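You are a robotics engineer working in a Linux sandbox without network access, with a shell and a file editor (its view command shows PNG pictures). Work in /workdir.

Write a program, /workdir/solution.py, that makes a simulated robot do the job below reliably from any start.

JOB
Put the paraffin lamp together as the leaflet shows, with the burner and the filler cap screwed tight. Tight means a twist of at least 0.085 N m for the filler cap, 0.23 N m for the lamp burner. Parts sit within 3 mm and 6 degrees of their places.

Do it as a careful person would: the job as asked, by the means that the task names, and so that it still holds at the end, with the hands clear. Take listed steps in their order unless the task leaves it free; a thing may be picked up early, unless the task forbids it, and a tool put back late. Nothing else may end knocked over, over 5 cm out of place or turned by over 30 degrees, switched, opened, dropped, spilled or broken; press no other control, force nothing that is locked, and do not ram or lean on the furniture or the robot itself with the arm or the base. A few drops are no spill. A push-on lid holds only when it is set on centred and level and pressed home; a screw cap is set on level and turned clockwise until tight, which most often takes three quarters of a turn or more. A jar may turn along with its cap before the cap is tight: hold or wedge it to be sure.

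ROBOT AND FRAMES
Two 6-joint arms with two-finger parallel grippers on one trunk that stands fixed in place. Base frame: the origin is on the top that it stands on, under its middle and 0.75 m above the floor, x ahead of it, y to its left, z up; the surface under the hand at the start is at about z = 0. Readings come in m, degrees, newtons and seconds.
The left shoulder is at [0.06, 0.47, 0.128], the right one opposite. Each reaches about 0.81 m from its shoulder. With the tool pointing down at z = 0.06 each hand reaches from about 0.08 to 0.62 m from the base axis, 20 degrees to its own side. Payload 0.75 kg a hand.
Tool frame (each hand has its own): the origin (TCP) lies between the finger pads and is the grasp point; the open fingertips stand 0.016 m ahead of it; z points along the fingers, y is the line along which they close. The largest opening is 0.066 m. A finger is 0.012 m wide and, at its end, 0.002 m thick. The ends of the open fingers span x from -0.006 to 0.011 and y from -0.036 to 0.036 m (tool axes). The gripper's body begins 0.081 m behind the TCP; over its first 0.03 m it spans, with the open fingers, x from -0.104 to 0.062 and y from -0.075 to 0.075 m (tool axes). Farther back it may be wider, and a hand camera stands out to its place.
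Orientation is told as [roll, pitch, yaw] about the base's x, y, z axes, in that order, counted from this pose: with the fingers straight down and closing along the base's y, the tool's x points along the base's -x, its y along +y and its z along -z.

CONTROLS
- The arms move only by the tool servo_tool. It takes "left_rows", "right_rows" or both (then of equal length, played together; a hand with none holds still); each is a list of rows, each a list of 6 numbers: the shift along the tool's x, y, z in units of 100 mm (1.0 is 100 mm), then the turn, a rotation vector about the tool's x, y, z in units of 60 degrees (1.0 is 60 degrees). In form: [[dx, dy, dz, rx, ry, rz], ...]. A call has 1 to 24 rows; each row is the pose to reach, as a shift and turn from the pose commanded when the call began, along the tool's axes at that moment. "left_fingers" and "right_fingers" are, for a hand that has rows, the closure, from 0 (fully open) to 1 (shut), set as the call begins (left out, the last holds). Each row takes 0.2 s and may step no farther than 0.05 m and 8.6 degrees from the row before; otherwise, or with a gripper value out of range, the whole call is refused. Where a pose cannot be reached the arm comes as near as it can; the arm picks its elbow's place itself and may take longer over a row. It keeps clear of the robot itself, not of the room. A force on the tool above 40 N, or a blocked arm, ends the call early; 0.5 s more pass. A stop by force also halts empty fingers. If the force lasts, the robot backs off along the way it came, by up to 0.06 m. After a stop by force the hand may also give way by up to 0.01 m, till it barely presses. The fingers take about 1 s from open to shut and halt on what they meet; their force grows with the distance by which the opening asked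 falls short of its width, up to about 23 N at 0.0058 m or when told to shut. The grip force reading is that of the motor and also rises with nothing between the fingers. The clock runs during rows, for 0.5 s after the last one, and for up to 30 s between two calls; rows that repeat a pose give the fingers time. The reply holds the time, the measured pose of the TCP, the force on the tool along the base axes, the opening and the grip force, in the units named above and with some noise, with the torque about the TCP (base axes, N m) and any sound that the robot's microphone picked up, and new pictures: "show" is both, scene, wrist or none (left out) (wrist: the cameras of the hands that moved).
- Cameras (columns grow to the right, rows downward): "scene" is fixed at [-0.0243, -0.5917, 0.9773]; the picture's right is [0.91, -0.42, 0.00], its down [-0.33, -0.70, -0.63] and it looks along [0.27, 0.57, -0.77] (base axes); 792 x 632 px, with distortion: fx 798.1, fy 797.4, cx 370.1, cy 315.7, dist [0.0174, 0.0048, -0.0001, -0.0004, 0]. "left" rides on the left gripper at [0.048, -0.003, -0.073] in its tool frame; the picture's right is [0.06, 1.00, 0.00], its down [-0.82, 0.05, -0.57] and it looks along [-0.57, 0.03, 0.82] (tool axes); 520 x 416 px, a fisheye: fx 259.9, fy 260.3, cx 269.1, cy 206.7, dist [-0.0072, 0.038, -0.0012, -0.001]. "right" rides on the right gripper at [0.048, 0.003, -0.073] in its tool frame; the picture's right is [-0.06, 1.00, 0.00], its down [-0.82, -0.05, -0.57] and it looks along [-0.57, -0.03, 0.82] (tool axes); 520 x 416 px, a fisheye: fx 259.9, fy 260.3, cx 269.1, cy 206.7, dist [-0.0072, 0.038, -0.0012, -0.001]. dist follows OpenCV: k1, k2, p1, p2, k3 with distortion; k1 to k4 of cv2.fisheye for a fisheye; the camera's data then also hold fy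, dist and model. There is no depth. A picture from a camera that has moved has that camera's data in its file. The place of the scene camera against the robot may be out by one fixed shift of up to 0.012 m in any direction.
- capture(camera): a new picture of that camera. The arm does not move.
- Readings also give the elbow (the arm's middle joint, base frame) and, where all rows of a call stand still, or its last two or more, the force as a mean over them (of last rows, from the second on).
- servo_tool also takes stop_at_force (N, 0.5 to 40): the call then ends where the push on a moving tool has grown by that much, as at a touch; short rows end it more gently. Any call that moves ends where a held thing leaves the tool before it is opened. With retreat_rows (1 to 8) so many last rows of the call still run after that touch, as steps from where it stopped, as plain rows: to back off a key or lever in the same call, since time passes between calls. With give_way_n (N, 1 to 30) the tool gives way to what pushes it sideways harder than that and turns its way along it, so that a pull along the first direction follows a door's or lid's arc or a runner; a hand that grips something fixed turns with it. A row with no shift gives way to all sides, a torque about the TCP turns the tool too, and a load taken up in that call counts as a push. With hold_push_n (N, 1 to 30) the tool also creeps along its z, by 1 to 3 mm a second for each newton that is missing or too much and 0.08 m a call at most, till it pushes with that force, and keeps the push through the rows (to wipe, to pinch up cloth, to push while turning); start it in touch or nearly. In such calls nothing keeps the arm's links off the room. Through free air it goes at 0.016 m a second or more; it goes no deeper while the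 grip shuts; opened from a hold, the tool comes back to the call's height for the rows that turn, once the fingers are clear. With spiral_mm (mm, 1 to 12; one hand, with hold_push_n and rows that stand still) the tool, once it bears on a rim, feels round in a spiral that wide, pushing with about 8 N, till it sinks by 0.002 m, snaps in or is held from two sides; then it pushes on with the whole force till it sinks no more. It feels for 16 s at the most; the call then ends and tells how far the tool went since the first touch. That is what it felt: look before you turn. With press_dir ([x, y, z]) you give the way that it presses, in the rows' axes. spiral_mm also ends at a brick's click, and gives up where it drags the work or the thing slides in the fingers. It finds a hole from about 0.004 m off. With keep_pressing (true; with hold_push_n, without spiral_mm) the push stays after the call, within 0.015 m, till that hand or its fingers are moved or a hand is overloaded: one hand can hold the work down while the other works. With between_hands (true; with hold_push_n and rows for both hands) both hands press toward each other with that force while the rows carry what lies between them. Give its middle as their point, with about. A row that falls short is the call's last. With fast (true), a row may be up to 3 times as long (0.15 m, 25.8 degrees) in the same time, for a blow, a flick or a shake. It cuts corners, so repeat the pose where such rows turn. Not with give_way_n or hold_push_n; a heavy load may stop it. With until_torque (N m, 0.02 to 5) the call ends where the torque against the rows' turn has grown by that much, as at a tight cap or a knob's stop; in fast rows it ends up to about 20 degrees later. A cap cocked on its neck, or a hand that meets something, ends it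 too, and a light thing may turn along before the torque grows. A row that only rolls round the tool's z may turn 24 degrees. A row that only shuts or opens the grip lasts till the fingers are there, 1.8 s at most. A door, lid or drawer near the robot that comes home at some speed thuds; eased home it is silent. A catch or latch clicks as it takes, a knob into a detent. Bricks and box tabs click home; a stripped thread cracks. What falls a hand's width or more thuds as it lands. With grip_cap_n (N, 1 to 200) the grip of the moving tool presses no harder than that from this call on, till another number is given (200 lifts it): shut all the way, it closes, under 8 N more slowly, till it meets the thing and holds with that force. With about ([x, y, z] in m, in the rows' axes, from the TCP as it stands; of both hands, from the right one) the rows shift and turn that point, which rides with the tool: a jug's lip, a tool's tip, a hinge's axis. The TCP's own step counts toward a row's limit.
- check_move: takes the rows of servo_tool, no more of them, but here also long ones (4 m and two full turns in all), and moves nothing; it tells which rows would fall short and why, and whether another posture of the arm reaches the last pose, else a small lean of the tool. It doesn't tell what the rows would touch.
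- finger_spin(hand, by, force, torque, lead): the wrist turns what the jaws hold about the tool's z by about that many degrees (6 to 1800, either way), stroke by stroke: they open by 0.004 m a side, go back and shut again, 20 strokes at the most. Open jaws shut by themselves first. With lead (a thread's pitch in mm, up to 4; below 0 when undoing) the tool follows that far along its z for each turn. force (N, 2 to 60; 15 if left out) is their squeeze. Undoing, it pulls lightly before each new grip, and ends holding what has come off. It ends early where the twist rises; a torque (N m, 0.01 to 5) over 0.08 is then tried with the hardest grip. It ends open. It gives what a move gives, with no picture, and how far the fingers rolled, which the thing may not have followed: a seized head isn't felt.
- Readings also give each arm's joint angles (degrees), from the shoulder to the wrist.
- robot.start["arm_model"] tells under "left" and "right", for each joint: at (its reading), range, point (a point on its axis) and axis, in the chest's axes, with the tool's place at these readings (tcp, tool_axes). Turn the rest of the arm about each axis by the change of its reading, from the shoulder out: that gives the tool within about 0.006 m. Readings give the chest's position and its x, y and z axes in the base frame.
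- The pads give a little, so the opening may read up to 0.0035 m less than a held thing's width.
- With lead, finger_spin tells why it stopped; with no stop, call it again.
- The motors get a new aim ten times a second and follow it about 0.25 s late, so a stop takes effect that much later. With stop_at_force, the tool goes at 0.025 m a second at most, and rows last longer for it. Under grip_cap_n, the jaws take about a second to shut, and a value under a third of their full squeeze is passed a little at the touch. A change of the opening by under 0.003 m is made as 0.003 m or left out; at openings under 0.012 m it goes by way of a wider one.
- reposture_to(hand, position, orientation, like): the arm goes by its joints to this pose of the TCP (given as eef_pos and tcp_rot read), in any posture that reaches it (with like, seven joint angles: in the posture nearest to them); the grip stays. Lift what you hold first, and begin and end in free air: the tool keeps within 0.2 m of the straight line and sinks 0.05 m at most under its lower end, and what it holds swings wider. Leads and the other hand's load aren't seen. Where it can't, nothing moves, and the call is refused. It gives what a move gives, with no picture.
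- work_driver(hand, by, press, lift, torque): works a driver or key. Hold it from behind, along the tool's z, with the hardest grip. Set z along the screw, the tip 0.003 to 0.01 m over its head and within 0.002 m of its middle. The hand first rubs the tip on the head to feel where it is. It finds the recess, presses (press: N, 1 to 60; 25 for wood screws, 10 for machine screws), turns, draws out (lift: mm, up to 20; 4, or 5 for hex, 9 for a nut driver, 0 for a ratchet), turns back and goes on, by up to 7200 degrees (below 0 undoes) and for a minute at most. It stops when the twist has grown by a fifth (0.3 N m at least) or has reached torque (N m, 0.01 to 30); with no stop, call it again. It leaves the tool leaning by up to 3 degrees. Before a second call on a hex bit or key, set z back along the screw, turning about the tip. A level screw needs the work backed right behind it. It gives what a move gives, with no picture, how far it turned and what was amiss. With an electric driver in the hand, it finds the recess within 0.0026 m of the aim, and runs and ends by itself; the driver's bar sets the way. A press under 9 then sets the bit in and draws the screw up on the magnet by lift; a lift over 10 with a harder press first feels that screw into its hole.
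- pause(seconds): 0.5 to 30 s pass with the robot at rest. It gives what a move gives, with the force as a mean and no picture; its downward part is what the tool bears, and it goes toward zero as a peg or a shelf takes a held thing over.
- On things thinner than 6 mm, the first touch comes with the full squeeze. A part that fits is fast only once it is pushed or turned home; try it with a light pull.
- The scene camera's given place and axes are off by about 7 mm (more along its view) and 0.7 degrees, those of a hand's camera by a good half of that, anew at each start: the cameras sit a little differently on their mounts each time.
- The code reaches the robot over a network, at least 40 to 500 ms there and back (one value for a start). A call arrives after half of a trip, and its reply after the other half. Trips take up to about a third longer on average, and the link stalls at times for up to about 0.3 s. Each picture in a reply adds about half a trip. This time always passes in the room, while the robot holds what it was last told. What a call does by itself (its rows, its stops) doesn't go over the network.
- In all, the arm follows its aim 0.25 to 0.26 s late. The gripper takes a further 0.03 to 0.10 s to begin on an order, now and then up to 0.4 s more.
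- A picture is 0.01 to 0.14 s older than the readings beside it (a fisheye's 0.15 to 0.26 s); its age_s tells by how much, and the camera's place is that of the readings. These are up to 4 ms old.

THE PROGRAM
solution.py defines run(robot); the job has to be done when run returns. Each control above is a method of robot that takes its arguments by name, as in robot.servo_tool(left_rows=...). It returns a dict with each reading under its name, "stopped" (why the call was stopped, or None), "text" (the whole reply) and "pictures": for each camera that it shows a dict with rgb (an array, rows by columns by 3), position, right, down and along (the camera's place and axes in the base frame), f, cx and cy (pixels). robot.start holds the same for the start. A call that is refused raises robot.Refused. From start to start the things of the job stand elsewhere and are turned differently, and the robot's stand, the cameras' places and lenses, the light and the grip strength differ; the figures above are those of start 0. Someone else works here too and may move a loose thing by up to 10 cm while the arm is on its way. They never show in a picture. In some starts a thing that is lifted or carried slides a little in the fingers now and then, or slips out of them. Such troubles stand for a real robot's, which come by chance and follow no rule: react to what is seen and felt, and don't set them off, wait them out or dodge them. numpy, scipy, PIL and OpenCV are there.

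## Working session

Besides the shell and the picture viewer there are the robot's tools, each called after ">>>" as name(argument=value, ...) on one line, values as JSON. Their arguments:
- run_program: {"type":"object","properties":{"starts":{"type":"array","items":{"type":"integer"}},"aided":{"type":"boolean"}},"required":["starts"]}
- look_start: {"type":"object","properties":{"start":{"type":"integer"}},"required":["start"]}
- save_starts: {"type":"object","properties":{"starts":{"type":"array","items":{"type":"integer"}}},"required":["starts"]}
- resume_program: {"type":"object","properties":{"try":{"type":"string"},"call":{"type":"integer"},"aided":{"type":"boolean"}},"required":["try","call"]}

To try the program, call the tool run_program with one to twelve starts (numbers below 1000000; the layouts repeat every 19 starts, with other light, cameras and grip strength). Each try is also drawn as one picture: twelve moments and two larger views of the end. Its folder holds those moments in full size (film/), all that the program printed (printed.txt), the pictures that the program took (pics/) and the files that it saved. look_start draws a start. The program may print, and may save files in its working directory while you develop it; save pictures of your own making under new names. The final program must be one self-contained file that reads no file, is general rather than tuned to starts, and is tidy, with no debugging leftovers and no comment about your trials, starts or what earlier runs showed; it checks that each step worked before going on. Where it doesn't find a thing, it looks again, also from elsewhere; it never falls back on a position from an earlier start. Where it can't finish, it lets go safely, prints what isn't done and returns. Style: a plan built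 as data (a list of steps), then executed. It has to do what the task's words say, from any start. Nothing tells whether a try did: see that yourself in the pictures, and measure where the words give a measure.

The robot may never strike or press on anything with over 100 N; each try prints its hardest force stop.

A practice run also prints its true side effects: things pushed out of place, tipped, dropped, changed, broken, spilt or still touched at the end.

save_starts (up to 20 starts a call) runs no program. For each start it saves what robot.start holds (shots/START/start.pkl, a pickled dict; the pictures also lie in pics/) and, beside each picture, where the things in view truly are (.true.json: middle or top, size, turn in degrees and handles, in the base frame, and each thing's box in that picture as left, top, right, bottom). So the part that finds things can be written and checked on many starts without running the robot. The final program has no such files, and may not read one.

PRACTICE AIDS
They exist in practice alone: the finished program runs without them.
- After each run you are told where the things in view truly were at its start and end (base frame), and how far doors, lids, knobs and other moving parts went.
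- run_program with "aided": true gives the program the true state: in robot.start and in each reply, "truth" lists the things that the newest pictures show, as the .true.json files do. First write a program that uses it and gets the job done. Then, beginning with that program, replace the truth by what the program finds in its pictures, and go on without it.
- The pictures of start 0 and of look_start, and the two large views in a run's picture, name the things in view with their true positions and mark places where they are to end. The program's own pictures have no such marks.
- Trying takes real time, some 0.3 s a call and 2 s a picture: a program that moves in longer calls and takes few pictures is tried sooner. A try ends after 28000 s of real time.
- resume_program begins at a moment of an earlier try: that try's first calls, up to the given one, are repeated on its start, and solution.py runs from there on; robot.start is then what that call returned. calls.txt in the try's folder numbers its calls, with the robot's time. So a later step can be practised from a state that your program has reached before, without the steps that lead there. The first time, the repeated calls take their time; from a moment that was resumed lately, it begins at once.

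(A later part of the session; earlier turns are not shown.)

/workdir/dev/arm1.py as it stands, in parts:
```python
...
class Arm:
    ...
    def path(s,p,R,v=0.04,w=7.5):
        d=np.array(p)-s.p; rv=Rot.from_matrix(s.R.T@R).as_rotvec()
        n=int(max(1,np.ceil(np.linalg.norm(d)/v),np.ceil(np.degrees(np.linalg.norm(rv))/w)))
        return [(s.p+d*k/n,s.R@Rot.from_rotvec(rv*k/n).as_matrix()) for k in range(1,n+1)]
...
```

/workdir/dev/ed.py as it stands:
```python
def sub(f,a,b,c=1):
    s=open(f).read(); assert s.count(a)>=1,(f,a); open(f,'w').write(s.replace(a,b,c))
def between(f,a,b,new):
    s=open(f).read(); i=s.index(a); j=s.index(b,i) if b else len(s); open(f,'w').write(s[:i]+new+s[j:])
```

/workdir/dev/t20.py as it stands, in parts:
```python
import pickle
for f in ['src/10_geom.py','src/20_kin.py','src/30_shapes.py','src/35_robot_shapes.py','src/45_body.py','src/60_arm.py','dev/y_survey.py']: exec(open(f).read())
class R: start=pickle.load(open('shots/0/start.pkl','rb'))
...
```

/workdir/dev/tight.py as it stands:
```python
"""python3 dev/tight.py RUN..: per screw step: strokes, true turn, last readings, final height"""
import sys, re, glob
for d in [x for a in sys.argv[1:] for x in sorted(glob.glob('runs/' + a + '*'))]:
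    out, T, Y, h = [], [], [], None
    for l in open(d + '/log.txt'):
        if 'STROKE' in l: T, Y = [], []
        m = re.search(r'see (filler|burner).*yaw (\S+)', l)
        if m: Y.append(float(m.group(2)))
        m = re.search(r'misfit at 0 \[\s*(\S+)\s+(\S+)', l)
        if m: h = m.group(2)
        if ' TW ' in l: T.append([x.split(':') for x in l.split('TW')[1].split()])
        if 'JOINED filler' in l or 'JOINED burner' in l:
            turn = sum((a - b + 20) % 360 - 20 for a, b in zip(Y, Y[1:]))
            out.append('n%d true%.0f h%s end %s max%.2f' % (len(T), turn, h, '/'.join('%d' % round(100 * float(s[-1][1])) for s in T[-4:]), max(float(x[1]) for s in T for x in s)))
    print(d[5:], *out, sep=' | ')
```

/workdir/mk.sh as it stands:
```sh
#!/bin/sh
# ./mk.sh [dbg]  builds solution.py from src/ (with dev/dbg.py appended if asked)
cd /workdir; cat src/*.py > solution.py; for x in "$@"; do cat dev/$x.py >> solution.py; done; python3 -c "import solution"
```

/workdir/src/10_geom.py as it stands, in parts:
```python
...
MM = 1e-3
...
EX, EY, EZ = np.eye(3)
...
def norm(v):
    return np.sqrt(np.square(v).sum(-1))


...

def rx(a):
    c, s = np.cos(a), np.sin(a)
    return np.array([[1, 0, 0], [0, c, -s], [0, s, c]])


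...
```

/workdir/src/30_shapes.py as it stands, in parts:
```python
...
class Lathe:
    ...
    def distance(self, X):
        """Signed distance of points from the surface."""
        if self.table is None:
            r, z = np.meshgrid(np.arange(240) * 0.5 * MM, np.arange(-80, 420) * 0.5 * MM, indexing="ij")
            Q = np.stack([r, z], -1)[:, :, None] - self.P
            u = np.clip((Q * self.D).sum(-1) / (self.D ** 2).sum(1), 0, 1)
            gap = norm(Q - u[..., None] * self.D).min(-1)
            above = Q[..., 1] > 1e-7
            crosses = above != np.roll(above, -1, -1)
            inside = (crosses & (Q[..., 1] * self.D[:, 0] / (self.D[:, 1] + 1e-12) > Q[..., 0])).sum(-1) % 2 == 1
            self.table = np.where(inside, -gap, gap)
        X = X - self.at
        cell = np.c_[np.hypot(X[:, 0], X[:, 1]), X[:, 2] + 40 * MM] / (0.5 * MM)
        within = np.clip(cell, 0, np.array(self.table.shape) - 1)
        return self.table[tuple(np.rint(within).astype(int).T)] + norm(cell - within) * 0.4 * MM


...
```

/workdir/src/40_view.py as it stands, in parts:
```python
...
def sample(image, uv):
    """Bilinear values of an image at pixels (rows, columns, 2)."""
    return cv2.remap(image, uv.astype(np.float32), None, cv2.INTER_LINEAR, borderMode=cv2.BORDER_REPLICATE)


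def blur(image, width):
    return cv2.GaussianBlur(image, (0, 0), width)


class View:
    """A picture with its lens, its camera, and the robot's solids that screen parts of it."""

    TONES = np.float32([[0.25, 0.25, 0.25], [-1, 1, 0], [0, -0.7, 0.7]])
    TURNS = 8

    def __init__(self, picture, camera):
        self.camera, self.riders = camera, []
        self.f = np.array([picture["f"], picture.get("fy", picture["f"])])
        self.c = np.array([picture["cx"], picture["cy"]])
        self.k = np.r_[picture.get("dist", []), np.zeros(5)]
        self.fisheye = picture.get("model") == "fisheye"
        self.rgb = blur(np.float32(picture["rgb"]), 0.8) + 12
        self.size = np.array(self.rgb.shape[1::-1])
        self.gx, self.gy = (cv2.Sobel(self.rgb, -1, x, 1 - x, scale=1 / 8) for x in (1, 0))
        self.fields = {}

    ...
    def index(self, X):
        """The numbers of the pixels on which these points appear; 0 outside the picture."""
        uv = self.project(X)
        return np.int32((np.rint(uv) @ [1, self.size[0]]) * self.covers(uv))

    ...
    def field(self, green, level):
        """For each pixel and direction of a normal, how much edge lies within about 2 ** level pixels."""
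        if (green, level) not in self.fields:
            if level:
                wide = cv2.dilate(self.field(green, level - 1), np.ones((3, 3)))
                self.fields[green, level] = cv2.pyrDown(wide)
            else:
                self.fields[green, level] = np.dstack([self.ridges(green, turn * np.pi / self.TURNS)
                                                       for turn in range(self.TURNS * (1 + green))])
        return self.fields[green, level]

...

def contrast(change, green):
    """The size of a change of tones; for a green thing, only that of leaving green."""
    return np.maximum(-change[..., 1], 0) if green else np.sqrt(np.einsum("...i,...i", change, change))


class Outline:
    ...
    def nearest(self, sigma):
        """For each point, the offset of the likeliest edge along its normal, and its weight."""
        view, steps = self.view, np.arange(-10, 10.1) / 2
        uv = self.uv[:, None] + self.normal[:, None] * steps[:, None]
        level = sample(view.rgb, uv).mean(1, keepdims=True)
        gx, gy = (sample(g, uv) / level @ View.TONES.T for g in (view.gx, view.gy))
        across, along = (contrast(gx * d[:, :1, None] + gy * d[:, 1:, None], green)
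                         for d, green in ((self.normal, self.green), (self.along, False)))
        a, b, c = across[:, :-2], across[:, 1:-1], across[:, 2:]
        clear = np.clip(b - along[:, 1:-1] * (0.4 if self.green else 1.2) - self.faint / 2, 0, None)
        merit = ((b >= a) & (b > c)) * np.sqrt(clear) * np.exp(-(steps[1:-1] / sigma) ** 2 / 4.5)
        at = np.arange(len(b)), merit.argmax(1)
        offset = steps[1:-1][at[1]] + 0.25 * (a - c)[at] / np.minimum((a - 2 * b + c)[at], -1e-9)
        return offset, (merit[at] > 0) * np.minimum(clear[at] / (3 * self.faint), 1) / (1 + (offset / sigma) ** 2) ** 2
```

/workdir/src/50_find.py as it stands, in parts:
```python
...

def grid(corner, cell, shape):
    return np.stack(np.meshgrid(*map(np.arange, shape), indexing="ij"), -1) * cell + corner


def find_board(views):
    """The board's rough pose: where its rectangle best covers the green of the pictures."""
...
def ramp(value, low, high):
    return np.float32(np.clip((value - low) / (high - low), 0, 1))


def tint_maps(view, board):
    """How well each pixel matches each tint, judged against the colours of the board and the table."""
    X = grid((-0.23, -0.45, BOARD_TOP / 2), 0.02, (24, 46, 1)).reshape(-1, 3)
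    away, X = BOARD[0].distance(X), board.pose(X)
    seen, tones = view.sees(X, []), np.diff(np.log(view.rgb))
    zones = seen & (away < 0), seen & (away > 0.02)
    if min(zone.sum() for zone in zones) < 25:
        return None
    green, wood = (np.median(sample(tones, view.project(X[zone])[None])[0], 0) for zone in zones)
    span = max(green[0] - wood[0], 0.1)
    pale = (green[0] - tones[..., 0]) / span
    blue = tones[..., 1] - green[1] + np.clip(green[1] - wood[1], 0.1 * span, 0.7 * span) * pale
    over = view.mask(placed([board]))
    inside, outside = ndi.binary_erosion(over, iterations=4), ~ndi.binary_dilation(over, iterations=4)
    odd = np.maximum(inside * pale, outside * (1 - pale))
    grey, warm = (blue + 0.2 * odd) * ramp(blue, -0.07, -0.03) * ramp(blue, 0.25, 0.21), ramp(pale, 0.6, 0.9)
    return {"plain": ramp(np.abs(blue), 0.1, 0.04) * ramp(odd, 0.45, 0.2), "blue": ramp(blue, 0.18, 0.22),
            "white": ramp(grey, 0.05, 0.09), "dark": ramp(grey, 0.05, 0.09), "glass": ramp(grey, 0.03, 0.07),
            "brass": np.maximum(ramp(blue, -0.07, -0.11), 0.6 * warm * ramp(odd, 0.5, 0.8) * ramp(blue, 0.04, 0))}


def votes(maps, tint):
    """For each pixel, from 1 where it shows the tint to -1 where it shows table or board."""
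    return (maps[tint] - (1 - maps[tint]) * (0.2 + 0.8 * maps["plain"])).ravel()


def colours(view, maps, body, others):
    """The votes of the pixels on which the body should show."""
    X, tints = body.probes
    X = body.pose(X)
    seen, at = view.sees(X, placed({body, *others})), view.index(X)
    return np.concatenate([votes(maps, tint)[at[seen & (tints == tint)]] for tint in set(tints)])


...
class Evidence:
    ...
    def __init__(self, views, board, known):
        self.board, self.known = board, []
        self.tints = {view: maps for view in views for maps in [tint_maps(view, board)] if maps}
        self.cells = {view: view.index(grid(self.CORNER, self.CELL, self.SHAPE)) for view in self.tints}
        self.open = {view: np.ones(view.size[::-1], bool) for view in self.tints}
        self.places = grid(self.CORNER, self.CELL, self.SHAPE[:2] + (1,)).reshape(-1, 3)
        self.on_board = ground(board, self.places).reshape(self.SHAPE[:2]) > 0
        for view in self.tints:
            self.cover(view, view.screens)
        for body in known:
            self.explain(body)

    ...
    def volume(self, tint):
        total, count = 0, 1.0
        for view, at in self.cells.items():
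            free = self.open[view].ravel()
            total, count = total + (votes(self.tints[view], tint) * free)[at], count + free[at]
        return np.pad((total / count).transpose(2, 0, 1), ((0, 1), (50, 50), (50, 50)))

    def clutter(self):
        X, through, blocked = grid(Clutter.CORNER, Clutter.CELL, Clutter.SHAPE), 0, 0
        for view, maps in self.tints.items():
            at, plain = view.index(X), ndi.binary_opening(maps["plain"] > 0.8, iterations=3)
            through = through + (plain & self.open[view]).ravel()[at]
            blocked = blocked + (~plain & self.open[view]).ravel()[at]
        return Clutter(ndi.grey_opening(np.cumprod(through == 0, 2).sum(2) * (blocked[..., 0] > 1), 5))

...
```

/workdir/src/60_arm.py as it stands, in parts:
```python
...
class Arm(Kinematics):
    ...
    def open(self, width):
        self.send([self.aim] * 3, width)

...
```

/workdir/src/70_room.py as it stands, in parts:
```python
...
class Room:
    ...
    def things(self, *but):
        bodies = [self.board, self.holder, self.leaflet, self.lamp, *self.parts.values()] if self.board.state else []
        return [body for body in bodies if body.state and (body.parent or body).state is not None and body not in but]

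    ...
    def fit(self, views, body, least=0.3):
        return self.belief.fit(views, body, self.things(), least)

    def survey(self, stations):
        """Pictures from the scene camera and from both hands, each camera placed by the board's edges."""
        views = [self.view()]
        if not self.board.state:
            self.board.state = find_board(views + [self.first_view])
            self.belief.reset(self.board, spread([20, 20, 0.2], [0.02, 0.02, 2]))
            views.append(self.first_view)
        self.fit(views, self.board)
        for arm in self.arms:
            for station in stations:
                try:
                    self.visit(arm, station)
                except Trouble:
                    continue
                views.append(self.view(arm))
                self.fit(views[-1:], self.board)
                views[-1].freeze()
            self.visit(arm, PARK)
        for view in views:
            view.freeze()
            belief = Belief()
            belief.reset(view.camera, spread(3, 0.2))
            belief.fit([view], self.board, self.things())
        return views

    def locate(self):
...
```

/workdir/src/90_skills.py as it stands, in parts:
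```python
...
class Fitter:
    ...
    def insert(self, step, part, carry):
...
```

```bash
cd /workdir && cp -r src old/src_036 && grep -n "\.gx\|\.gy\|votes(\|\"plain\"\|\.cells\|self\.places\|\.fields" src/*.py | cut -c1-170; python3 - <<'E'
import sys; sys.path.insert(0,'dev')
from ed import sub, between
f='src/30_shapes.py'
between(f,'''        if self.table is None:''','''        X = X - self.at
        cell''','''        if self.table is None:
            gap, inside = np.inf, False
            for p, d in zip(self.P, self.D):
                Q = grid([0, -40 * MM] - p, 0.5 * MM, (240, 500))
                gap = np.minimum(gap, norm(Q - np.clip(Q @ d / (d @ d), 0, 1)[..., None] * d))
                crosses = (Q[..., 1] > 1e-7) != (Q[..., 1] > d[1] + 1e-7)
                inside = inside ^ (crosses & (Q[..., 1] * d[0] / (d[1] + 1e-12) > Q[..., 0]))
            self.table = np.float32(np.where(inside, -gap, gap))
''')
f='src/50_find.py'
g='''def grid(corner, cell, shape):
    return np.stack(np.meshgrid(*map(np.arange, shape), indexing="ij"), -1) * cell + corner


'''
sub(f,g,'')
sub('src/10_geom.py','def rx(a):',g+'def rx(a):')
sub(f,'''    """How well each pixel matches each tint, judged against the colours of the board and the table."""''',
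'''    """For each tint and pixel, a vote from 1 where it shows the tint to -1 where it shows table or board."""''')
between(f,'''    return {"plain": ramp''','''def colours(''','''    plain = ramp(np.abs(blue), 0.1, 0.04) * ramp(odd, 0.45, 0.2)
    maps = {"blue": ramp(blue, 0.18, 0.22), "white": ramp(grey, 0.05, 0.09), "glass": ramp(grey, 0.03, 0.07),
            "brass": np.maximum(ramp(blue, -0.07, -0.11), 0.6 * warm * ramp(odd, 0.5, 0.8) * ramp(blue, 0.04, 0))}
    maps = {tint: np.float16(match - (1 - match) * (0.2 + 0.8 * plain)).ravel() for tint, match in maps.items()}
    return {**maps, "dark": maps["white"], "plain": plain > 0.8}


''')
sub(f,'''np.concatenate([votes(maps, tint)[at[seen & (tints == tint)]] for tint in set(tints)])''','''np.concatenate([maps[tint][at[seen & (tints == tint)]] for tint in set(tints)], dtype=float)''')
sub(f,'''        self.cells = {view: view.index(grid(self.CORNER, self.CELL, self.SHAPE)) for view in self.tints}
        self.open = {view: np.ones(view.size[::-1], bool) for view in self.tints}
        self.places = grid(self.CORNER, self.CELL, self.SHAPE[:2] + (1,)).reshape(-1, 3)
''','''        self.open = {view: np.ones(view.size[::-1], bool) for view in self.tints}
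        self.places = grid(self.CORNER, self.CELL, self.SHAPE[:2] + (1,)).reshape(-1, 3)
        self.cells = {view: np.array([view.index(self.places + EZ * self.CELL * k) for k in range(self.SHAPE[2])])
                      for view in self.tints}
''')
between(f,'''        total, count = 0, 1.0
        for view, at in self.cells.items():''','''    def clutter(self):''','''        """The mean vote for a tint in each cell, layer by layer and with a margin."""
        total, count = 0, np.float32(1)
        for view, at in self.cells.items():
            free = self.open[view].ravel()
            total, count = total + (np.float32(self.tints[view][tint]) * free)[at], count + free[at]
        return np.pad((total / count).reshape(-1, *self.SHAPE[:2]), ((0, 1), (50, 50), (50, 50)))

''')
sub(f,'maps["plain"] > 0.8, iter','maps["plain"], iter')
f='src/40_view.py'
sub(f,'''        self.gx, self.gy = (cv2.Sobel(self.rgb, -1, x, 1 - x, scale=1 / 8) for x in (1, 0))
''','''        self.slopes = [np.int16(cv2.Sobel(self.rgb, -1, x, 1 - x, scale=self.FINE / 8)) for x in (1, 0)]
''')
sub(f,'    TURNS = 8\n','    TURNS, FINE = 8, 128\n')
between(f,'''                self.fields[green, level] = np.dstack(''','''def contrast(''','''                gx, gy = (cv2.transform(g / blur(self.rgb, 2), self.TONES / self.FINE) for g in self.slopes)
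                self.fields[green, level] = np.dstack([ridges(gx, gy, green, turn * np.pi / self.TURNS)
                                                       for turn in range(self.TURNS * (1 + green))])
        return self.fields[green, level]


def ridges(gx, gy, green, turn):
    """How clear an edge with its normal turned this way is at each pixel, from the slopes of the tones."""
    c, s = float(np.cos(turn)), float(np.sin(turn))
    across, along = contrast(gx * c + gy * s, green), contrast(gy * c - gx * s, False)
    edge = np.maximum(across - along * (0.3 if green else 0.8), 0)
    edge = np.maximum(edge - blur(edge, 3) - 0.002, 0)
    return np.uint8(255 * edge / (edge + 0.015))


''')
sub(f,'''        level = sample(view.rgb, uv).mean(1, keepdims=True)
        gx, gy = (sample(g, uv) / level @ View.TONES.T for g in (view.gx, view.gy))
''','''        level = sample(view.rgb, uv).mean(1, keepdims=True) * View.FINE
        gx, gy = (sample(g, uv) / level @ View.TONES.T for g in view.slopes)
''')
sub('src/70_room.py','''            belief.fit([view], self.board, self.things())
''','''            belief.fit([view], self.board, self.things())
            view.fields.clear()
''')
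E
export OMP_NUM_THREADS=1; python3 dev/mem.py 036_start27 28 2>&1 | cut -c1-150
```

```text
src/40_view.py:87:        self.gx, self.gy = (cv2.Sobel(self.rgb, -1, x, 1 - x, scale=1 / 8) for x in (1, 0))
src/40_view.py:88:        self.fields = {}
src/40_view.py:164:        if (green, level) not in self.fields:
src/40_view.py:167:                self.fields[green, level] = cv2.pyrDown(wide)
src/40_view.py:169:                self.fields[green, level] = np.dstack([self.ridges(green, turn * np.pi / self.TURNS)
src/40_view.py:171:        return self.fields[green, level]
src/40_view.py:174:        if "tones" not in self.fields:
src/40_view.py:175:            self.fields["tones"] = [cv2.transform(g / blur(self.rgb, 2), self.TONES) for g in (self.gx, self.gy)]
src/40_view.py:176:        (gx, gy), c, s = self.fields["tones"], float(np.cos(turn)), float(np.sin(turn))
src/40_view.py:229:        gx, gy = (sample(g, uv) / level @ View.TONES.T for g in (view.gx, view.gy))
src/50_find.py:64:    return {"plain": ramp(np.abs(blue), 0.1, 0.04) * ramp(odd, 0.45, 0.2), "blue": ramp(blue, 0.18, 0.22),
src/50_find.py:69:def votes(maps, tint):
src/50_find.py:71:    return (maps[tint] - (1 - maps[tint]) * (0.2 + 0.8 * maps["plain"])).ravel()
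src/50_find.py:79:    return np.concatenate([votes(maps, tint)[at[seen & (tints == tint)]] for tint in set(tints)])
src/50_find.py:105:        self.cells = {view: view.index(grid(self.CORNER, self.CELL, self.SHAPE)) for view in self.tints}
src/50_find.py:107:        self.places = grid(self.CORNER, self.CELL, self.SHAPE[:2] + (1,)).reshape(-1, 3)
src/50_find.py:108:        self.on_board = ground(board, self.places).reshape(self.SHAPE[:2]) > 0
src/50_find.py:125:        for view, at in self.cells.items():
src/50_find.py:127:            total, count = total + (votes(self.tints[view], tint) * free)[at], count + free[at]
src/50_find.py:133:            at, plain = view.index(X), ndi.binary_opening(maps["plain"] > 0.8, iterations=3)
src/50_find.py:186:                R, place = turns[maps.reshape(len(turns), -1)[:, at].argmax()], self.places[at]
src/50_find.py:200:                yield set_down(body, R, self.places[at], self.board)
base (83, 83)
[0 c0 0s] LET GO
survey (219, 227) 2.0
__init__ (250, 250) 3.2
assign (276, 276) 6.6
assign (273, 321) 8.5
assign (298, 321) 21.4
clutter (308, 321) 21.5
[21 c28 84s] LOCATED board [320.9  43.6   0. ] [7.8 7.8 8.2 8.  7.5 7.8 8.  7.8 6.8] mem 321
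     leaflet [624.2 324.6 133.5] terr [-3.7  4.   0.5] tilt 1/0 yaw -80.0
     font [290.2  42.9  95.6] terr [-0.7 -0.7  0.6] tilt 0/0 yaw -90.0
     filler cap [255.3 194.6  19. ] terr [-1.6 -0.1  0. ] tilt 0/0 yaw -167.0
     wick [189.7 246.2  38.7] terr [-2.2 -0.4 -0.3] tilt 0/0 yaw 69.0
     burner [489.4 -85.8  32.4] terr [0.5 0.6 0.4] tilt 21/20 yaw 22.0
     flame spreader [ 226.3 -268.5   29. ] terr [ 1.4 -2.1 -1. ] tilt 0/0 yaw -42.0
     shade ring [ 469.3 -263.8   26.6] terr [ 2.4 -0.5  0.6] tilt 0/0 yaw 142.0
     chimney [428.4 115.7  79.8] terr [-0.5  0.   0.8] tilt 1/0 yaw -139.0
     shade [351.9 328.5  52.4] terr [-2.   0.8  0.4] tilt 0/0 yaw -95.0
locate (308, 321) 21.6
end (308, 321)
```

```bash
cd /workdir && for s in 28 31; do echo == $s; grep -v "settled\|see font" runs/036_start$s/log.txt | grep -B5 -A9 -m1 "isn't where" | sed 's/terr//; s/^\[[0-9]* /[/; s/  */ /g' | cut -c1-150; done
```

```text
== 28
[c304 584s] JOINED wick ([0.289, 0.04, 0.147], 0, 24.0) ([0.289, 0.041, 0.095], 0, -91.0)
[c310 607s] plan burner
[c310 607s] CARRY burner right grip z 42 beta 23 cost 0.1+0.1 to seat q [ 44.6 -23.9 150.1 -3.4 32.5 4.2] [66.7 25.3 66.5 -3.7 66.8 5.9]
[c313 618s] see burner #31 sup 0.53 moved [0. 0.1 1.2] 0.4 [-1.8 0.2 0.5] tilt 0/0 yaw -2.0
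[c316 625s] see burner #32 sup 0.06 moved [0. 0. 0.] 0.0 [-90.8 -16.8 0.3] tilt 0/0 yaw -3.0
burner: the burner isn't where it should be
[c316 625s] LET GO
[c342 703s] LOCATED board [325.4 35.4 0.1] [8.4 9.4 8.5 8.5 7.7 5.8 8.2 8.7 8.3 7.8 9.2 9. 9.2 9.1 9.2 8.7 8.6 8.4] mem 554
 leaflet [610.4 299.5 131.7] [ 2. -1.8 -1.3] tilt 1/0 yaw -86.0
 font [294.1 35.4 95.7] [-0.3 -0.9 0.7] tilt 0/0 yaw -91.0
 burner [ 335. -285.4 36.1] [-1.4 -0.7 -0.9] tilt 0/0 yaw -3.0
 flame spreader [ 429.1 -316.1 29.4] [-1.3 -2.4 -0.6] tilt 0/0 yaw -115.0
 shade ring [ 452.9 -180.4 26.2] [-0.6 -1.8 0.2] tilt 1/0 yaw 48.0
 chimney [239.8 288.8 79.4] [0.4 0.5 0.4] tilt 0/0 yaw -37.0
 shade [396.6 241. 52.2] [ 1.2 -0.4 0.2] tilt 0/0 yaw -80.0
== 31
[c530 1044s] JOINED flame spreader ([0.289, 0.043, 0.175], 0, 167.0) ([0.289, 0.042, 0.095], 0, -91.0)
[c537 1072s] plan shade ring
[c537 1072s] CARRY shade ring right grip z 14 beta 11 cost 0.0+0.1 to seat q [44.8 25.9 90.7 2.7 52.5 10. ] [ 66.3 25.8 62.7 12.5 83.8 -48.9]
[c540 1084s] see shade ring #58 sup 0.57 moved [ 0.5 -0.3 -0.1] 0.8 [ 0.5 -0.4 0.1] tilt 0/0 yaw 72.0
[c542 1089s] see shade ring #59 sup 0.09 moved [0. 0. 0.] 0.0 [43.6 8.6 -0.1] tilt 0/0 yaw 72.0
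shade ring: the shade ring isn't where it should be
[c542 1089s] LET GO
[c570 1174s] LOCATED board [320. 40.8 0.2] [9.2 8.6 8.6 9.1 7.2 7. 9. 9.4 9.4 8.5 9. 9.2 8.7 8.9 7.6 8.6 8.9 9.2 9.1 8.8 9. 8.9 8.9 8.8] mem 554
 leaflet [615.3 297.3 131.6] [ 0.3 2.4 -1.4] tilt 2/0 yaw -87.0
 font [288.8 42.3 103.4] [-0.2 0.4 0.5] tilt 0/0 yaw -91.0
 shade ring [ 398.7 -182.8 26.7] [-0.3 -0.6 0.7] tilt 0/0 yaw 72.0
 chimney [140.1 264.6 68.6] [-0.9 0.7 1.6] tilt 0/0 yaw 131.0
 shade [344.1 291.9 53. ] [0.1 1.1 1. ] tilt 0/0 yaw -180.0
[c571 1174s] plan shade ring
[c571 1174s] CARRY shade ring right grip z 14 beta -11 cost 0.0+0.2 to seat q [47.6 30.8 82.5 4.1 77.6 -2.1] [ 64.7 24.8 64.2 -5.2 84.7 -123.7]
```

```bash
cd /workdir && awk 'length>120{print FILENAME": "FNR": "length}' src/*.py; ./mk.sh dbg
```

```text
(no output)
```

>>> run_program(starts=[27,37,40,43,45,50,55,61,74], aided=true)

```text
start 27: the program ran to its end; ended at 1448 s after 767 calls; force stops 0; side effects: none; picture: runs/037_start27/film.png
truly, at the start (base frame, m): round wick middle [0.191, 0.243, 0.039], turned 69.0 degrees; flame spreader middle [0.224, -0.27, 0.03], turned -42.0 degrees; shade ring middle [0.466, -0.267, 0.026], turned 142.0 degrees; lamp chimney middle [0.428, 0.112, 0.079], turned -139.0 degrees; opal lamp shade middle [0.353, 0.324, 0.052], turned -95.0 degrees; filler cap middle [0.256, 0.191, 0.019], turned -167.0 degrees; lamp burner middle [0.488, -0.09, 0.032], turned 22.0 degrees; lamp font middle [0.29, 0.04, 0.095], turned -90.0 degrees; lamp board middle [0.32, 0.04, 0.012], turned -90.0 degrees; paraffin lamp leaflet middle [0.627, 0.317, 0.133], turned -80.0 degrees
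truly, at the end (base frame, m): shade ring middle [0.289, 0.042, 0.168], turned -150.0 degrees; lamp chimney middle [0.288, 0.042, 0.221], turned -168.0 degrees; opal lamp shade middle [0.289, 0.041, 0.213], turned -149.0 degrees; filler cap middle [0.287, -0.009, 0.128], turned -176.0 degrees; khaki shorts middle [0.341, -0.473, 0.034], its own corners (two of the hem, then the upper outer ends) [[0.351, -0.428, 0.001], [0.222, -0.437, 0.001], [0.223, -0.541, 0.006], [0.371, -0.567, 0.002]], the middle of its top edge [0.265, -0.494, 0.001], 18% lying open
burner: the fingers missed the burner
The lamp is put together.

[918 c767 1448s] END mem 321 cpu 77

start 37: the program ran to its end; ended at 1692 s after 766 calls; force stops 0; side effects: none; picture: runs/037_start37/film.png
truly, at the start (base frame, m): round wick middle [0.415, 0.08, 0.039], turned 14.0 degrees; flame spreader middle [0.15, -0.077, 0.018], turned 70.0 degrees; shade ring middle [0.453, -0.225, 0.026], turned 121.0 degrees; lamp chimney middle [0.26, 0.209, 0.079], turned 179.0 degrees; opal lamp shade middle [0.38, 0.31, 0.052], turned -90.0 degrees; filler cap middle [0.147, 0.229, 0.007], turned -164.0 degrees; lamp burner middle [0.142, 0.067, 0.025], turned 27.0 degrees; lamp font middle [0.29, 0.04, 0.095], turned -90.0 degrees; lamp board middle [0.32, 0.04, 0.012], turned -90.0 degrees; paraffin lamp leaflet middle [0.626, 0.318, 0.133], turned -100.0 degrees
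truly, at the end (base frame, m): shade ring middle [0.288, 0.041, 0.168], turned -177.0 degrees; lamp chimney middle [0.288, 0.041, 0.221], turned 180.0 degrees; opal lamp shade middle [0.288, 0.041, 0.213], turned -111.0 degrees; filler cap middle [0.287, -0.01, 0.128], turned 86.0 degrees; lamp burner middle [0.288, 0.041, 0.145], turned 21.0 degrees; khaki shorts middle [0.341, -0.474, 0.034], its own corners (two of the hem, then the upper outer ends) [[0.351, -0.428, 0.001], [0.222, -0.437, 0.001], [0.223, -0.541, 0.006], [0.371, -0.567, 0.002]], the middle of its top edge [0.265, -0.494, 0.001], 18% lying open
The lamp is put together.

[1020 c766 1691s] END mem 319 cpu 68

start 40: the program ran to its end; ended at 1332 s after 733 calls; force stops 0; side effects: none; picture: runs/037_start40/film.png
truly, at the start (base frame, m): round wick middle [0.417, -0.01, 0.039], turned -39.0 degrees; flame spreader middle [0.395, -0.119, 0.03], turned 178.0 degrees; shade ring middle [0.373, -0.26, 0.026], turned 14.0 degrees; lamp chimney middle [0.063, 0.114, 0.026], turned 108.0 degrees; opal lamp shade middle [0.38, 0.31, 0.052], turned -90.0 degrees; filler cap middle [0.155, 0.279, 0.007], turned 23.0 degrees; lamp burner middle [0.15, 0.183, 0.032], turned 143.0 degrees; lamp font middle [0.29, 0.04, 0.095], turned -90.0 degrees; lamp board middle [0.32, 0.04, 0.012], turned -90.0 degrees; paraffin lamp leaflet middle [0.617, 0.305, 0.133], turned -87.0 degrees
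truly, at the end (base frame, m): shade ring middle [0.288, 0.041, 0.168], turned 74.0 degrees; lamp chimney middle [0.289, 0.042, 0.221], turned 109.0 degrees; opal lamp shade middle [0.288, 0.04, 0.213], turned -78.0 degrees; filler cap middle [0.288, -0.01, 0.128], turned -58.0 degrees; lamp burner middle [0.288, 0.042, 0.145], turned -118.0 degrees; khaki shorts middle [0.341, -0.474, 0.034], its own corners (two of the hem, then the upper outer ends) [[0.351, -0.428, 0.001], [0.222, -0.437, 0.001], [0.223, -0.541, 0.006], [0.371, -0.567, 0.002]], the middle of its top edge [0.265, -0.494, 0.001], 18% lying open
The lamp is put together.

[891 c733 1332s] END mem 320 cpu 71

start 43: the program ran to its end; ended at 1437 s after 749 calls; force stops 0; side effects: none; picture: runs/037_start43/film.png
truly, at the start (base frame, m): round wick middle [0.22, 0.358, 0.039], turned 59.0 degrees; flame spreader middle [0.431, -0.139, 0.03], turned -174.0 degrees; shade ring middle [0.389, -0.294, 0.026], turned -177.0 degrees; lamp chimney middle [0.601, 0.008, 0.026], turned -88.0 degrees; opal lamp shade middle [0.38, 0.31, 0.052], turned -90.0 degrees; filler cap middle [0.206, 0.305, 0.019], turned -109.0 degrees; lamp burner middle [0.154, -0.269, 0.033], turned -139.0 degrees; lamp font middle [0.29, 0.04, 0.095], turned -90.0 degrees; lamp board middle [0.32, 0.04, 0.012], turned -90.0 degrees; paraffin lamp leaflet middle [0.622, 0.28, 0.133], turned -90.0 degrees
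truly, at the end (base frame, m): shade ring middle [0.29, 0.042, 0.168], turned -103.0 degrees; lamp chimney middle [0.289, 0.043, 0.221], turned -60.0 degrees; opal lamp shade middle [0.288, 0.042, 0.213], turned -140.0 degrees; filler cap middle [0.288, -0.01, 0.128], turned -83.0 degrees; lamp burner middle [0.29, 0.043, 0.145], turned 126.0 degrees; khaki shorts middle [0.341, -0.474, 0.034], its own corners (two of the hem, then the upper outer ends) [[0.351, -0.428, 0.001], [0.222, -0.437, 0.001], [0.223, -0.541, 0.006], [0.371, -0.567, 0.002]], the middle of its top edge [0.265, -0.494, 0.001], 18% lying open
The lamp is put together.

[921 c749 1437s] END mem 325 cpu 75

start 45: the program ran to its end; ended at 1317 s after 695 calls; force stops 0; side effects: none; picture: runs/037_start45/film.png
truly, at the start (base frame, m): round wick middle [0.346, 0.184, 0.039], turned 115.0 degrees; flame spreader middle [0.073, 0.092, 0.012], turned 89.0 degrees; shade ring middle [0.447, -0.14, 0.026], turned 158.0 degrees; lamp chimney middle [0.432, 0.172, 0.079], turned -111.0 degrees; opal lamp shade middle [0.383, 0.401, 0.052], turned 71.0 degrees; filler cap middle [0.179, 0.018, 0.019], turned -163.0 degrees; lamp burner middle [0.196, -0.255, 0.037], turned -162.0 degrees; lamp font middle [0.29, 0.04, 0.095], turned -90.0 degrees; lamp board middle [0.32, 0.04, 0.012], turned -90.0 degrees; paraffin lamp leaflet middle [0.592, 0.279, 0.133], turned -91.0 degrees
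truly, at the end (base frame, m): shade ring middle [0.29, 0.04, 0.168], turned -139.0 degrees; lamp chimney middle [0.289, 0.04, 0.221], turned -136.0 degrees; opal lamp shade middle [0.29, 0.039, 0.213], turned 154.0 degrees; filler cap middle [0.289, -0.011, 0.128], turned -94.0 degrees; lamp burner middle [0.289, 0.041, 0.145], turned -159.0 degrees; khaki shorts middle [0.341, -0.474, 0.034], its own corners (two of the hem, then the upper outer ends) [[0.351, -0.428, 0.001], [0.222, -0.437, 0.001], [0.223, -0.541, 0.006], [0.371, -0.567, 0.002]], the middle of its top edge [0.265, -0.494, 0.001], 18% lying open
The lamp is put together.

[884 c695 1317s] END mem 324 cpu 75

start 50: the program ran to its end; ended at 1399 s after 752 calls; force stops 0; side effects: none; picture: runs/037_start50/film.png
truly, at the start (base frame, m): round wick middle [0.127, -0.071, 0.015], turned 89.0 degrees; flame spreader middle [0.323, -0.093, 0.03], turned 156.0 degrees; shade ring middle [0.442, -0.173, 0.026], turned 72.0 degrees; lamp chimney middle [0.141, 0.264, 0.067], turned 131.0 degrees; opal lamp shade middle [0.344, 0.291, 0.052], turned -180.0 degrees; filler cap middle [0.415, 0.104, 0.019], turned 16.0 degrees; lamp burner middle [0.151, -0.24, 0.032], turned 105.0 degrees; lamp font middle [0.29, 0.04, 0.095], turned -90.0 degrees; lamp board middle [0.32, 0.04, 0.012], turned -90.0 degrees; khaki shorts middle [0.341, -0.474, 0.034], its own corners (two of the hem, then the upper outer ends) [[0.351, -0.428, 0.001], [0.222, -0.437, 0.001], [0.223, -0.541, 0.006], [0.371, -0.567, 0.002]], the middle of its top edge [0.265, -0.494, 0.001], 18% lying open; paraffin lamp leaflet middle [0.615, 0.295, 0.133], turned -87.0 degrees
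truly, at the end (base frame, m): round wick middle [0.289, 0.041, 0.147], turned 179.0 degrees; flame spreader middle [0.289, 0.042, 0.175], turned -170.0 degrees; shade ring middle [0.289, 0.041, 0.168], turned 135.0 degrees; lamp chimney middle [0.289, 0.041, 0.221], turned 146.0 degrees; opal lamp shade middle [0.289, 0.041, 0.213], turned 24.0 degrees; filler cap middle [0.289, -0.01, 0.128], turned 54.0 degrees; lamp burner middle [0.289, 0.041, 0.145], turned -29.0 degrees; khaki shorts middle [0.341, -0.474, 0.034], its own corners (two of the hem, then the upper outer ends) [[0.351, -0.428, 0.001], [0.222, -0.437, 0.001], [0.223, -0.541, 0.006], [0.371, -0.567, 0.002]], the middle of its top edge [0.265, -0.494, 0.001], 18% lying open
shade: the shade isn't where it should be
The lamp is put together.

[904 c752 1399s] END mem 318 cpu 77

start 55: the program ran to its end; ended at 336 s after 107 calls; force stops 0; side effects: none; picture: runs/037_start55/film.png
truly, at the start (base frame, m): round wick middle [0.265, 0.36, 0.039], turned 149.0 degrees; flame spreader middle [0.46, 0.043, 0.03], turned 15.0 degrees; shade ring middle [0.482, -0.168, 0.023], turned -120.0 degrees; lamp chimney middle [0.058, 0.117, 0.026], turned -82.0 degrees; opal lamp shade middle [0.38, 0.36, 0.052], turned -90.0 degrees; filler cap middle [0.141, 0.123, 0.007], turned 167.0 degrees; lamp burner middle [0.322, -0.106, 0.037], turned 175.0 degrees; khaki shorts middle [0.341, -0.424, 0.034], its own corners (two of the hem, then the upper outer ends) [[0.351, -0.378, 0.001], [0.222, -0.387, 0.001], [0.223, -0.491, 0.006], [0.371, -0.517, 0.002]], the middle of its top edge [0.265, -0.444, 0.001], 18% lying open; lamp font middle [0.29, 0.09, 0.095], turned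 -90.0 degrees; lamp board middle [0.32, 0.09, 0.012], turned -90.0 degrees; paraffin lamp leaflet middle [0.609, 0.389, 0.133], turned -83.0 degrees
truly, at the end (base frame, m): round wick middle [0.265, 0.36, 0.039], turned 149.0 degrees; flame spreader middle [0.46, 0.043, 0.03], turned 15.0 degrees; shade ring middle [0.482, -0.168, 0.023], turned -120.0 degrees; lamp chimney middle [-0.007, 0.094, 0.026], turned 58.0 degrees; opal lamp shade middle [0.38, 0.36, 0.052], turned -90.0 degrees; filler cap middle [0.142, 0.123, 0.007], turned 168.0 degrees; lamp burner middle [0.322, -0.106, 0.037], turned 175.0 degrees; khaki shorts middle [0.341, -0.424, 0.034], its own corners (two of the hem, then the upper outer ends) [[0.351, -0.378, 0.001], [0.222, -0.387, 0.001], [0.223, -0.491, 0.006], [0.371, -0.517, 0.002]], the middle of its top edge [0.265, -0.444, 0.001], 18% lying open; paraffin lamp leaflet middle [0.609, 0.389, 0.133], turned -83.0 degrees
filler cap: the left arm stopped: out of reach
filler cap: the chimney isn't where it should be
filler cap: the chimney isn't where it should be
Not done: put on the filler cap
Not done: screw tight the filler cap
Not done: put on the wick
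Not done: put on the burner
Not done: screw tight the burner
Not done: put on the flame spreader
Not done: put on the shade ring
Not done: put on the chimney
Not done: put on the shade

[294 c107 336s] END mem 323 cpu 63

start 61: the program ran to its end; ended at 1477 s after 780 calls; force stops 0; side effects: none; picture: runs/037_start61/film.png
truly, at the start (base frame, m): round wick middle [0.452, -0.006, 0.039], turned -179.0 degrees; flame spreader middle [0.149, -0.049, 0.018], turned -169.0 degrees; shade ring middle [0.43, -0.202, 0.026], turned -40.0 degrees; lamp chimney middle [0.209, 0.37, 0.079], turned 45.0 degrees; opal lamp shade middle [0.347, 0.33, 0.052], turned 103.0 degrees; filler cap middle [0.128, 0.233, 0.007], turned -43.0 degrees; lamp burner middle [0.259, -0.11, 0.037], turned -90.0 degrees; lamp font middle [0.29, 0.04, 0.095], turned -90.0 degrees; lamp board middle [0.32, 0.04, 0.012], turned -90.0 degrees; paraffin lamp leaflet middle [0.622, 0.276, 0.133], turned -81.0 degrees
truly, at the end (base frame, m): shade ring middle [0.29, 0.042, 0.168], turned 28.0 degrees; lamp chimney middle [0.29, 0.041, 0.221], turned 24.0 degrees; opal lamp shade middle [0.29, 0.043, 0.213], turned 96.0 degrees; filler cap middle [0.289, -0.01, 0.128], turned 66.0 degrees; khaki shorts middle [0.341, -0.473, 0.034], its own corners (two of the hem, then the upper outer ends) [[0.351, -0.428, 0.001], [0.222, -0.437, 0.001], [0.223, -0.541, 0.006], [0.371, -0.567, 0.002]], the middle of its top edge [0.265, -0.494, 0.001], 18% lying open
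filler cap: the filler cap has moved
The lamp is put together.

[982 c780 1477s] END mem 324 cpu 104

start 74: the program ran to its end; ended at 2100 s after 1038 calls; force stops 0; side effects: none; picture: runs/037_start74/film.png
truly, at the start (base frame, m): round wick middle [0.265, 0.36, 0.039], turned 149.0 degrees; flame spreader middle [0.46, 0.043, 0.03], turned 15.0 degrees; shade ring middle [0.482, -0.168, 0.023], turned -120.0 degrees; lamp chimney middle [0.058, 0.117, 0.026], turned -82.0 degrees; opal lamp shade middle [0.38, 0.36, 0.052], turned -90.0 degrees; filler cap middle [0.141, 0.123, 0.007], turned 167.0 degrees; lamp burner middle [0.322, -0.106, 0.037], turned 175.0 degrees; lamp font middle [0.29, 0.09, 0.095], turned -90.0 degrees; lamp board middle [0.32, 0.09, 0.012], turned -90.0 degrees; paraffin lamp leaflet middle [0.609, 0.389, 0.133], turned -83.0 degrees; khaki shorts middle [0.341, -0.424, 0.034], its own corners (two of the hem, then the upper outer ends) [[0.351, -0.378, 0.001], [0.222, -0.387, 0.001], [0.223, -0.491, 0.006], [0.371, -0.517, 0.002]], the middle of its top edge [0.265, -0.444, 0.001], 18% lying open
truly, at the end (base frame, m): shade ring middle [0.29, 0.09, 0.168], turned 9.0 degrees; lamp chimney middle [0.29, 0.09, 0.221], turned -144.0 degrees; opal lamp shade middle [0.289, 0.09, 0.213], turned -119.0 degrees; lamp burner middle [0.29, 0.092, 0.145], turned -180.0 degrees; khaki shorts middle [0.341, -0.424, 0.034], its own corners (two of the hem, then the upper outer ends) [[0.351, -0.378, 0.001], [0.222, -0.387, 0.001], [0.223, -0.491, 0.006], [0.371, -0.517, 0.002]], the middle of its top edge [0.265, -0.444, 0.001], 18% lying open; paraffin lamp leaflet middle [0.609, 0.389, 0.133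], turned -83.0 degrees
filler cap: the left arm stopped: out of reach
filler cap: the chimney isn't where it should be
shade ring: the shade ring isn't where it should be
The lamp is put together.

[1323 c1038 2100s] END mem 345 cpu 182
```

```bash
cd /workdir; cp solution.py old/sol_037.py; grep -v "see font" runs/037_start55/log.txt | sed 's/terr//; s/^\[[0-9]* /[/; s/  */ /g' | cut -c1-230 | head -70
```

```text
[c0 0s] LET GO
[c26 76s] LOCATED board [315.6 89.9 -0. ] [8.9 8.7 8.5 8.5 8.1 6.8 8.2 7.9 7.7] mem 323
 leaflet [602.2 392.2 133.9] [-2.4 3.2 0.9] tilt 1/0 yaw -83.0
 font [285.1 89.9 94.8] [-0.5 0. -0.2] tilt 0/0 yaw -90.0
 filler cap [135.7 123.1 6.6] [-0.9 0.2 -0.4] tilt 180/180 yaw 167.0
 wick [259.4 360.3 39. ] [-1.2 0.4 -0. ] tilt 0/0 yaw 149.0
 burner [ 317.4 -107.9 36.3] [-0.2 -1.8 -0.7] tilt 0/0 yaw 175.0
 flame spreader [456.2 42.1 29.5] [ 0.5 -0.8 -0.5] tilt 1/0 yaw 15.0
 shade ring [ 478.1 -169.4 21.9] [ 0.4 -1.4 -1.1] tilt 17/17 yaw -120.0
 chimney [ 52. 117.1 25.2] [-1.7 0.2 -0.8] tilt 96/96 yaw -82.0
 shade [375.4 360.2 52.6] [-0.3 0.2 0.6] tilt 0/0 yaw -90.0
[c27 76s] plan filler cap
[c27 76s] CARRY chimney left grip z 112 beta -45 cost 0.9+0.6 to rest [220. 260. 12.] [0. 0. 1.] q [123.4 25.9 111.8 -45.1 74.3 138.1] [ 28.8 5.6 114.3 31.5 92.5 35.1]
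[c27 76s] route left 4
[c31 129s] TEXT servo_tool ["left hand out of reach, approached as far as the arm can: row 9 (row 9: the arm would meet the robot's body; short by 0.017 m and 3.0 degrees)"]
filler cap: the left arm stopped: out of reach
[c32 132s] LET GO
[c59 214s] LOCATED board [315.8 89.8 -0. ] [9.3 9.1 9.2 9.1 9.1 9. 6.8 9.2 8.7 8.7] mem 323
 leaflet [603.9 391.8 132.8] [-0.8 2.9 -0.2] tilt 1/0 yaw -83.0
 font [285.2 89.7 95.3] [-0.6 -0.2 0.3] tilt 0/0 yaw -90.0
 filler cap [135.9 123.3 7.2] [-0.8 0.5 0.2] tilt 180/180 yaw 167.0
 wick [260. 360.2 38.9] [-0.8 0.4 -0.1] tilt 0/0 yaw 149.0
 burner [ 317.6 -107.8 36.1] [-0.1 -1.6 -0.9] tilt 0/0 yaw 175.0
 flame spreader [456.4 42.2 29.6] [ 0.6 -0.6 -0.4] tilt 1/0 yaw 15.0
 shade ring [ 478.1 -169.6 22. ] [ 0.3 -1.5 -1. ] tilt 17/17 yaw -120.0
 chimney [ 52.1 117.9 25.4] [-1.7 1. -0.6] tilt 97/96 yaw -82.0
 shade [375.9 360.1 52.6] [0.2 0.3 0.6] tilt 0/0 yaw -90.0
[c60 214s] plan filler cap
[c60 214s] CARRY chimney left grip z 88 beta -45 cost 1.0+0.6 to rest [220. 260. 12.] [0. 0. 1.] q [122.7 20.2 123.6 -57.6 64.7 156.2] [ 76.2 8.9 115.6 -27.3 89.5 -36.8]
[c65 252s] see chimney #3 sup 0.62 moved [-0.8 0.4 -1.1] 0.5 [-3.8 1.3 -1.2] tilt 96/96 yaw -82.0
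[c68 260s] see chimney #4 sup 0.62 moved [ 0.1 0.1 -0.2] 0.2 [-3.7 1.1 -1.6] tilt 96/96 yaw -82.0
[c76 273s] settled [-0.8 1.3 -2.6] 0.6
[c77 276s] shut left 38.4 13.0
[c79 279s] see chimney #5 sup 0.26 moved [0. 0. 0.] 0.0 [-13.8 5.4 6.2] tilt 97/87 yaw -110.0
filler cap: the chimney isn't where it should be
[c79 279s] LET GO
[c84 282s] route left 4
[c85 282s] STOPPED servo_tool stopped in row 8 (left hand): the held thing left the tool; the commanded pose is now the measured one
[c86 287s] route left 6
[c90 301s] see chimney #6 sup 0.11 moved [0. 0. 0.] 0.0 [230.4 166.9 94.6] tilt 0/96 yaw 58.0
[c95 309s] settled [-0.3 -0.4 -0.4] 0.3
[c96 309s] see chimney #7 sup 0.11 moved [0. 0. 0.] 0.0 [230.5 166.8 62.2] tilt 0/96 yaw 58.0
[c102 322s] see chimney #8 sup 0.10 moved [0. 0. 0.] 0.0 [230.5 166.6 52.4] tilt 0/96 yaw 58.0
filler cap: the chimney isn't where it should be
[c102 322s] LET GO
Not done: put on the filler cap
Not done: screw tight the filler cap
Not done: put on the wick
Not done: put on the burner
Not done: screw tight the burner
Not done: put on the flame spreader
Not done: put on the shade ring
Not done: put on the chimney
Not done: put on the shade
```

```bash
cd /workdir && grep -v "see font" runs/037_start74/log.txt | sed 's/terr//; s/^\[[0-9]* /[/; s/  */ /g' | cut -c1-230 | sed -n '11,52p'; python3 dev/tight.py 037
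```

```text
 shade [377.8 359.3 52.5] [0.9 0.1 0.5] tilt 0/0 yaw -90.0
[c29 83s] plan filler cap
[c29 83s] CARRY chimney left grip z 112 beta -45 cost 0.9+0.6 to rest [220. 260. 12.] [0. 0. 1.] q [123.3 25.4 111.9 -44.9 73.7 137.7] [ 29. 5.3 114.7 31.5 92.3 35.5]
[c29 83s] route left 4
[c33 135s] TEXT servo_tool ["left hand out of reach, approached as far as the arm can: row 9 (row 9: the arm would meet the robot's body; short by 0.014 m and 3.0 degrees)"]
filler cap: the left arm stopped: out of reach
[c34 137s] LET GO
[c61 214s] REVERSED [-0.2 0.7 -0.1] tilt 0/180 yaw 167.0
[c61 214s] LOCATED board [317. 89.2 -0. ] [9.3 9.3 9.3 9.2 9.5 9.2 8.5 9.3 8.4 8.7] mem 325
 leaflet [606.1 390.4 132.7] [ 0.1 2.2 -0.3] tilt 1/0 yaw -83.0
 font [286.2 88.9 95.2] [-0.8 -0.3 0.2] tilt 0/0 yaw -90.0
 filler cap [137.8 122.9 6.9] [-0.2 0.7 -0.1] tilt 0/180 yaw 167.0
 wick [262.6 360. 39.1] [0.6 0.8 0.1] tilt 1/0 yaw 149.0
 burner [ 318.1 -108.3 36.3] [-0.9 -1.5 -0.7] tilt 1/0 yaw 175.0
 flame spreader [457.5 41. 29.4] [ 0.5 -1.2 -0.6] tilt 1/0 yaw 15.0
 shade ring [ 478.6 -170.6 21.6] [-0.4 -1.9 -1.4] tilt 17/17 yaw -120.0
 chimney [ 53.4 117. 25.1] [-1.7 0.8 -0.9] tilt 96/96 yaw -82.0
 shade [378.3 359.5 52.6] [1.3 0.3 0.6] tilt 0/0 yaw -90.0
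[c62 214s] plan filler cap
[c62 214s] CARRY filler cap left grip z 8 beta 0 cost 1.5+0.0 to seat q [ 78.1 12.7 116.7 1.3 48.6 -82.5] [62.5 27.2 67.3 1.3 83.3 4.7]
[c62 214s] route left 3
[c66 238s] see filler cap #3 sup 0.46 moved [0.3 0.1 0.6] 0.4 [0.4 0.9 0.5] tilt 0/180 yaw 167.0
[c66 238s] REVERSED [0.4 0.9 0.5] tilt 180/180 yaw 167.0
[c66 238s] route left 5
[c70 252s] plan filler cap
[c70 252s] CARRY chimney left grip z 88 beta -45 cost 1.0+0.6 to rest [220. 260. 12.] [0. 0. 1.] q [122.4 20.1 122.7 -56.5 64.7 155.6] [ 76.5 8.8 115.6 -27.1 89.7 -36.5]
[c75 276s] see chimney #4 sup 0.62 moved [-0.7 -0. -0.3] 0.8 [-2.3 2. -1.5] tilt 96/96 yaw -82.0
[c78 283s] see chimney #5 sup 0.64 moved [0.2 0.1 0. ] 0.1 [-2. 2.1 -1.6] tilt 96/96 yaw -82.0
[c85 293s] settled [ 0.2 0.9 -0.9] 0.1
[c86 296s] shut left 38.5 12.2
[c88 299s] see chimney #6 sup 0.22 moved [0. 0. 0.] 0.0 [-13.2 5.6 3.9] tilt 96/88 yaw -103.0
filler cap: the chimney isn't where it should be
[c88 299s] LET GO
[c93 301s] route left 5
[c94 306s] route left 2
[c97 317s] see chimney #7 sup 0.79 moved [-16.8 -0.8 -10.1] 8.0 [ 0.5 0.9 -0.1] tilt 8/8 yaw -141.0
[c102 328s] settled [-0.1 0.4 0.5] 0.6
[c103 328s] see chimney #8 sup 0.85 moved [ 0.1 -0. -0. ] 0.0 [0.6 0.7 0.5] tilt 1/0 yaw -141.0
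[c109 339s] see chimney #9 sup 0.81 moved [-0.1 0.1 -0.1] 0.3 [0.4 0.9 0.3] tilt 0/0 yaw -141.0
[c133 406s] REVERSED [-1.7 1.6 -0. ] tilt 180/180 yaw 168.0
[c133 406s] LOCATED board [317.1 89.1 0. ] [9.3 9.5 9.3 8.2 8.4 9.7 9.6 9.2 9.2 9.3 9.5 9.3 8.4 9.3 8.3 8.7] mem 329
 leaflet [606. 389.8 132.9] [-0.2 1.7 -0.1] tilt 1/0 yaw -83.0
037_start27 | n10 true721 h0.7 end 3/18/19/17 max0.19 | n5 true727 h0.1 end 4/38/41/46 max0.46
037_start37 | n11 true735 h0.5 end 12/21/19/25 max0.25 | n5 true733 h0. end 5/41/51/47 max0.51
037_start40 | n11 true732 h0.3 end 7/17/18/22 max0.22 | n5 true711 h0.3 end 7/37/41/44 max0.44
037_start43 | n10 true720 h0.7 end 8/20/21/23 max0.23 | n5 true730 h0.1 end 6/44/45/48 max0.48
037_start45 | n10 true716 h0.4 end 2/18/16/20 max0.20 | n5 true728 h-0. end 9/35/41/42 max0.42
037_start50 | n10 true719 h0.7 end 3/21/19/22 max0.22 | n5 true727 h-0. end 11/42/40/41 max0.42
037_start55
037_start61 | n11 true735 h0.8 end 9/23/19/27 max0.27 | n5 true733 h0.3 end 8/42/47/45 max0.47
037_start74 | n10 true720 h0.3 end 6/21/16/20 max0.21 | n5 true721 h0.3 end 8/47/43/47 max0.47
```

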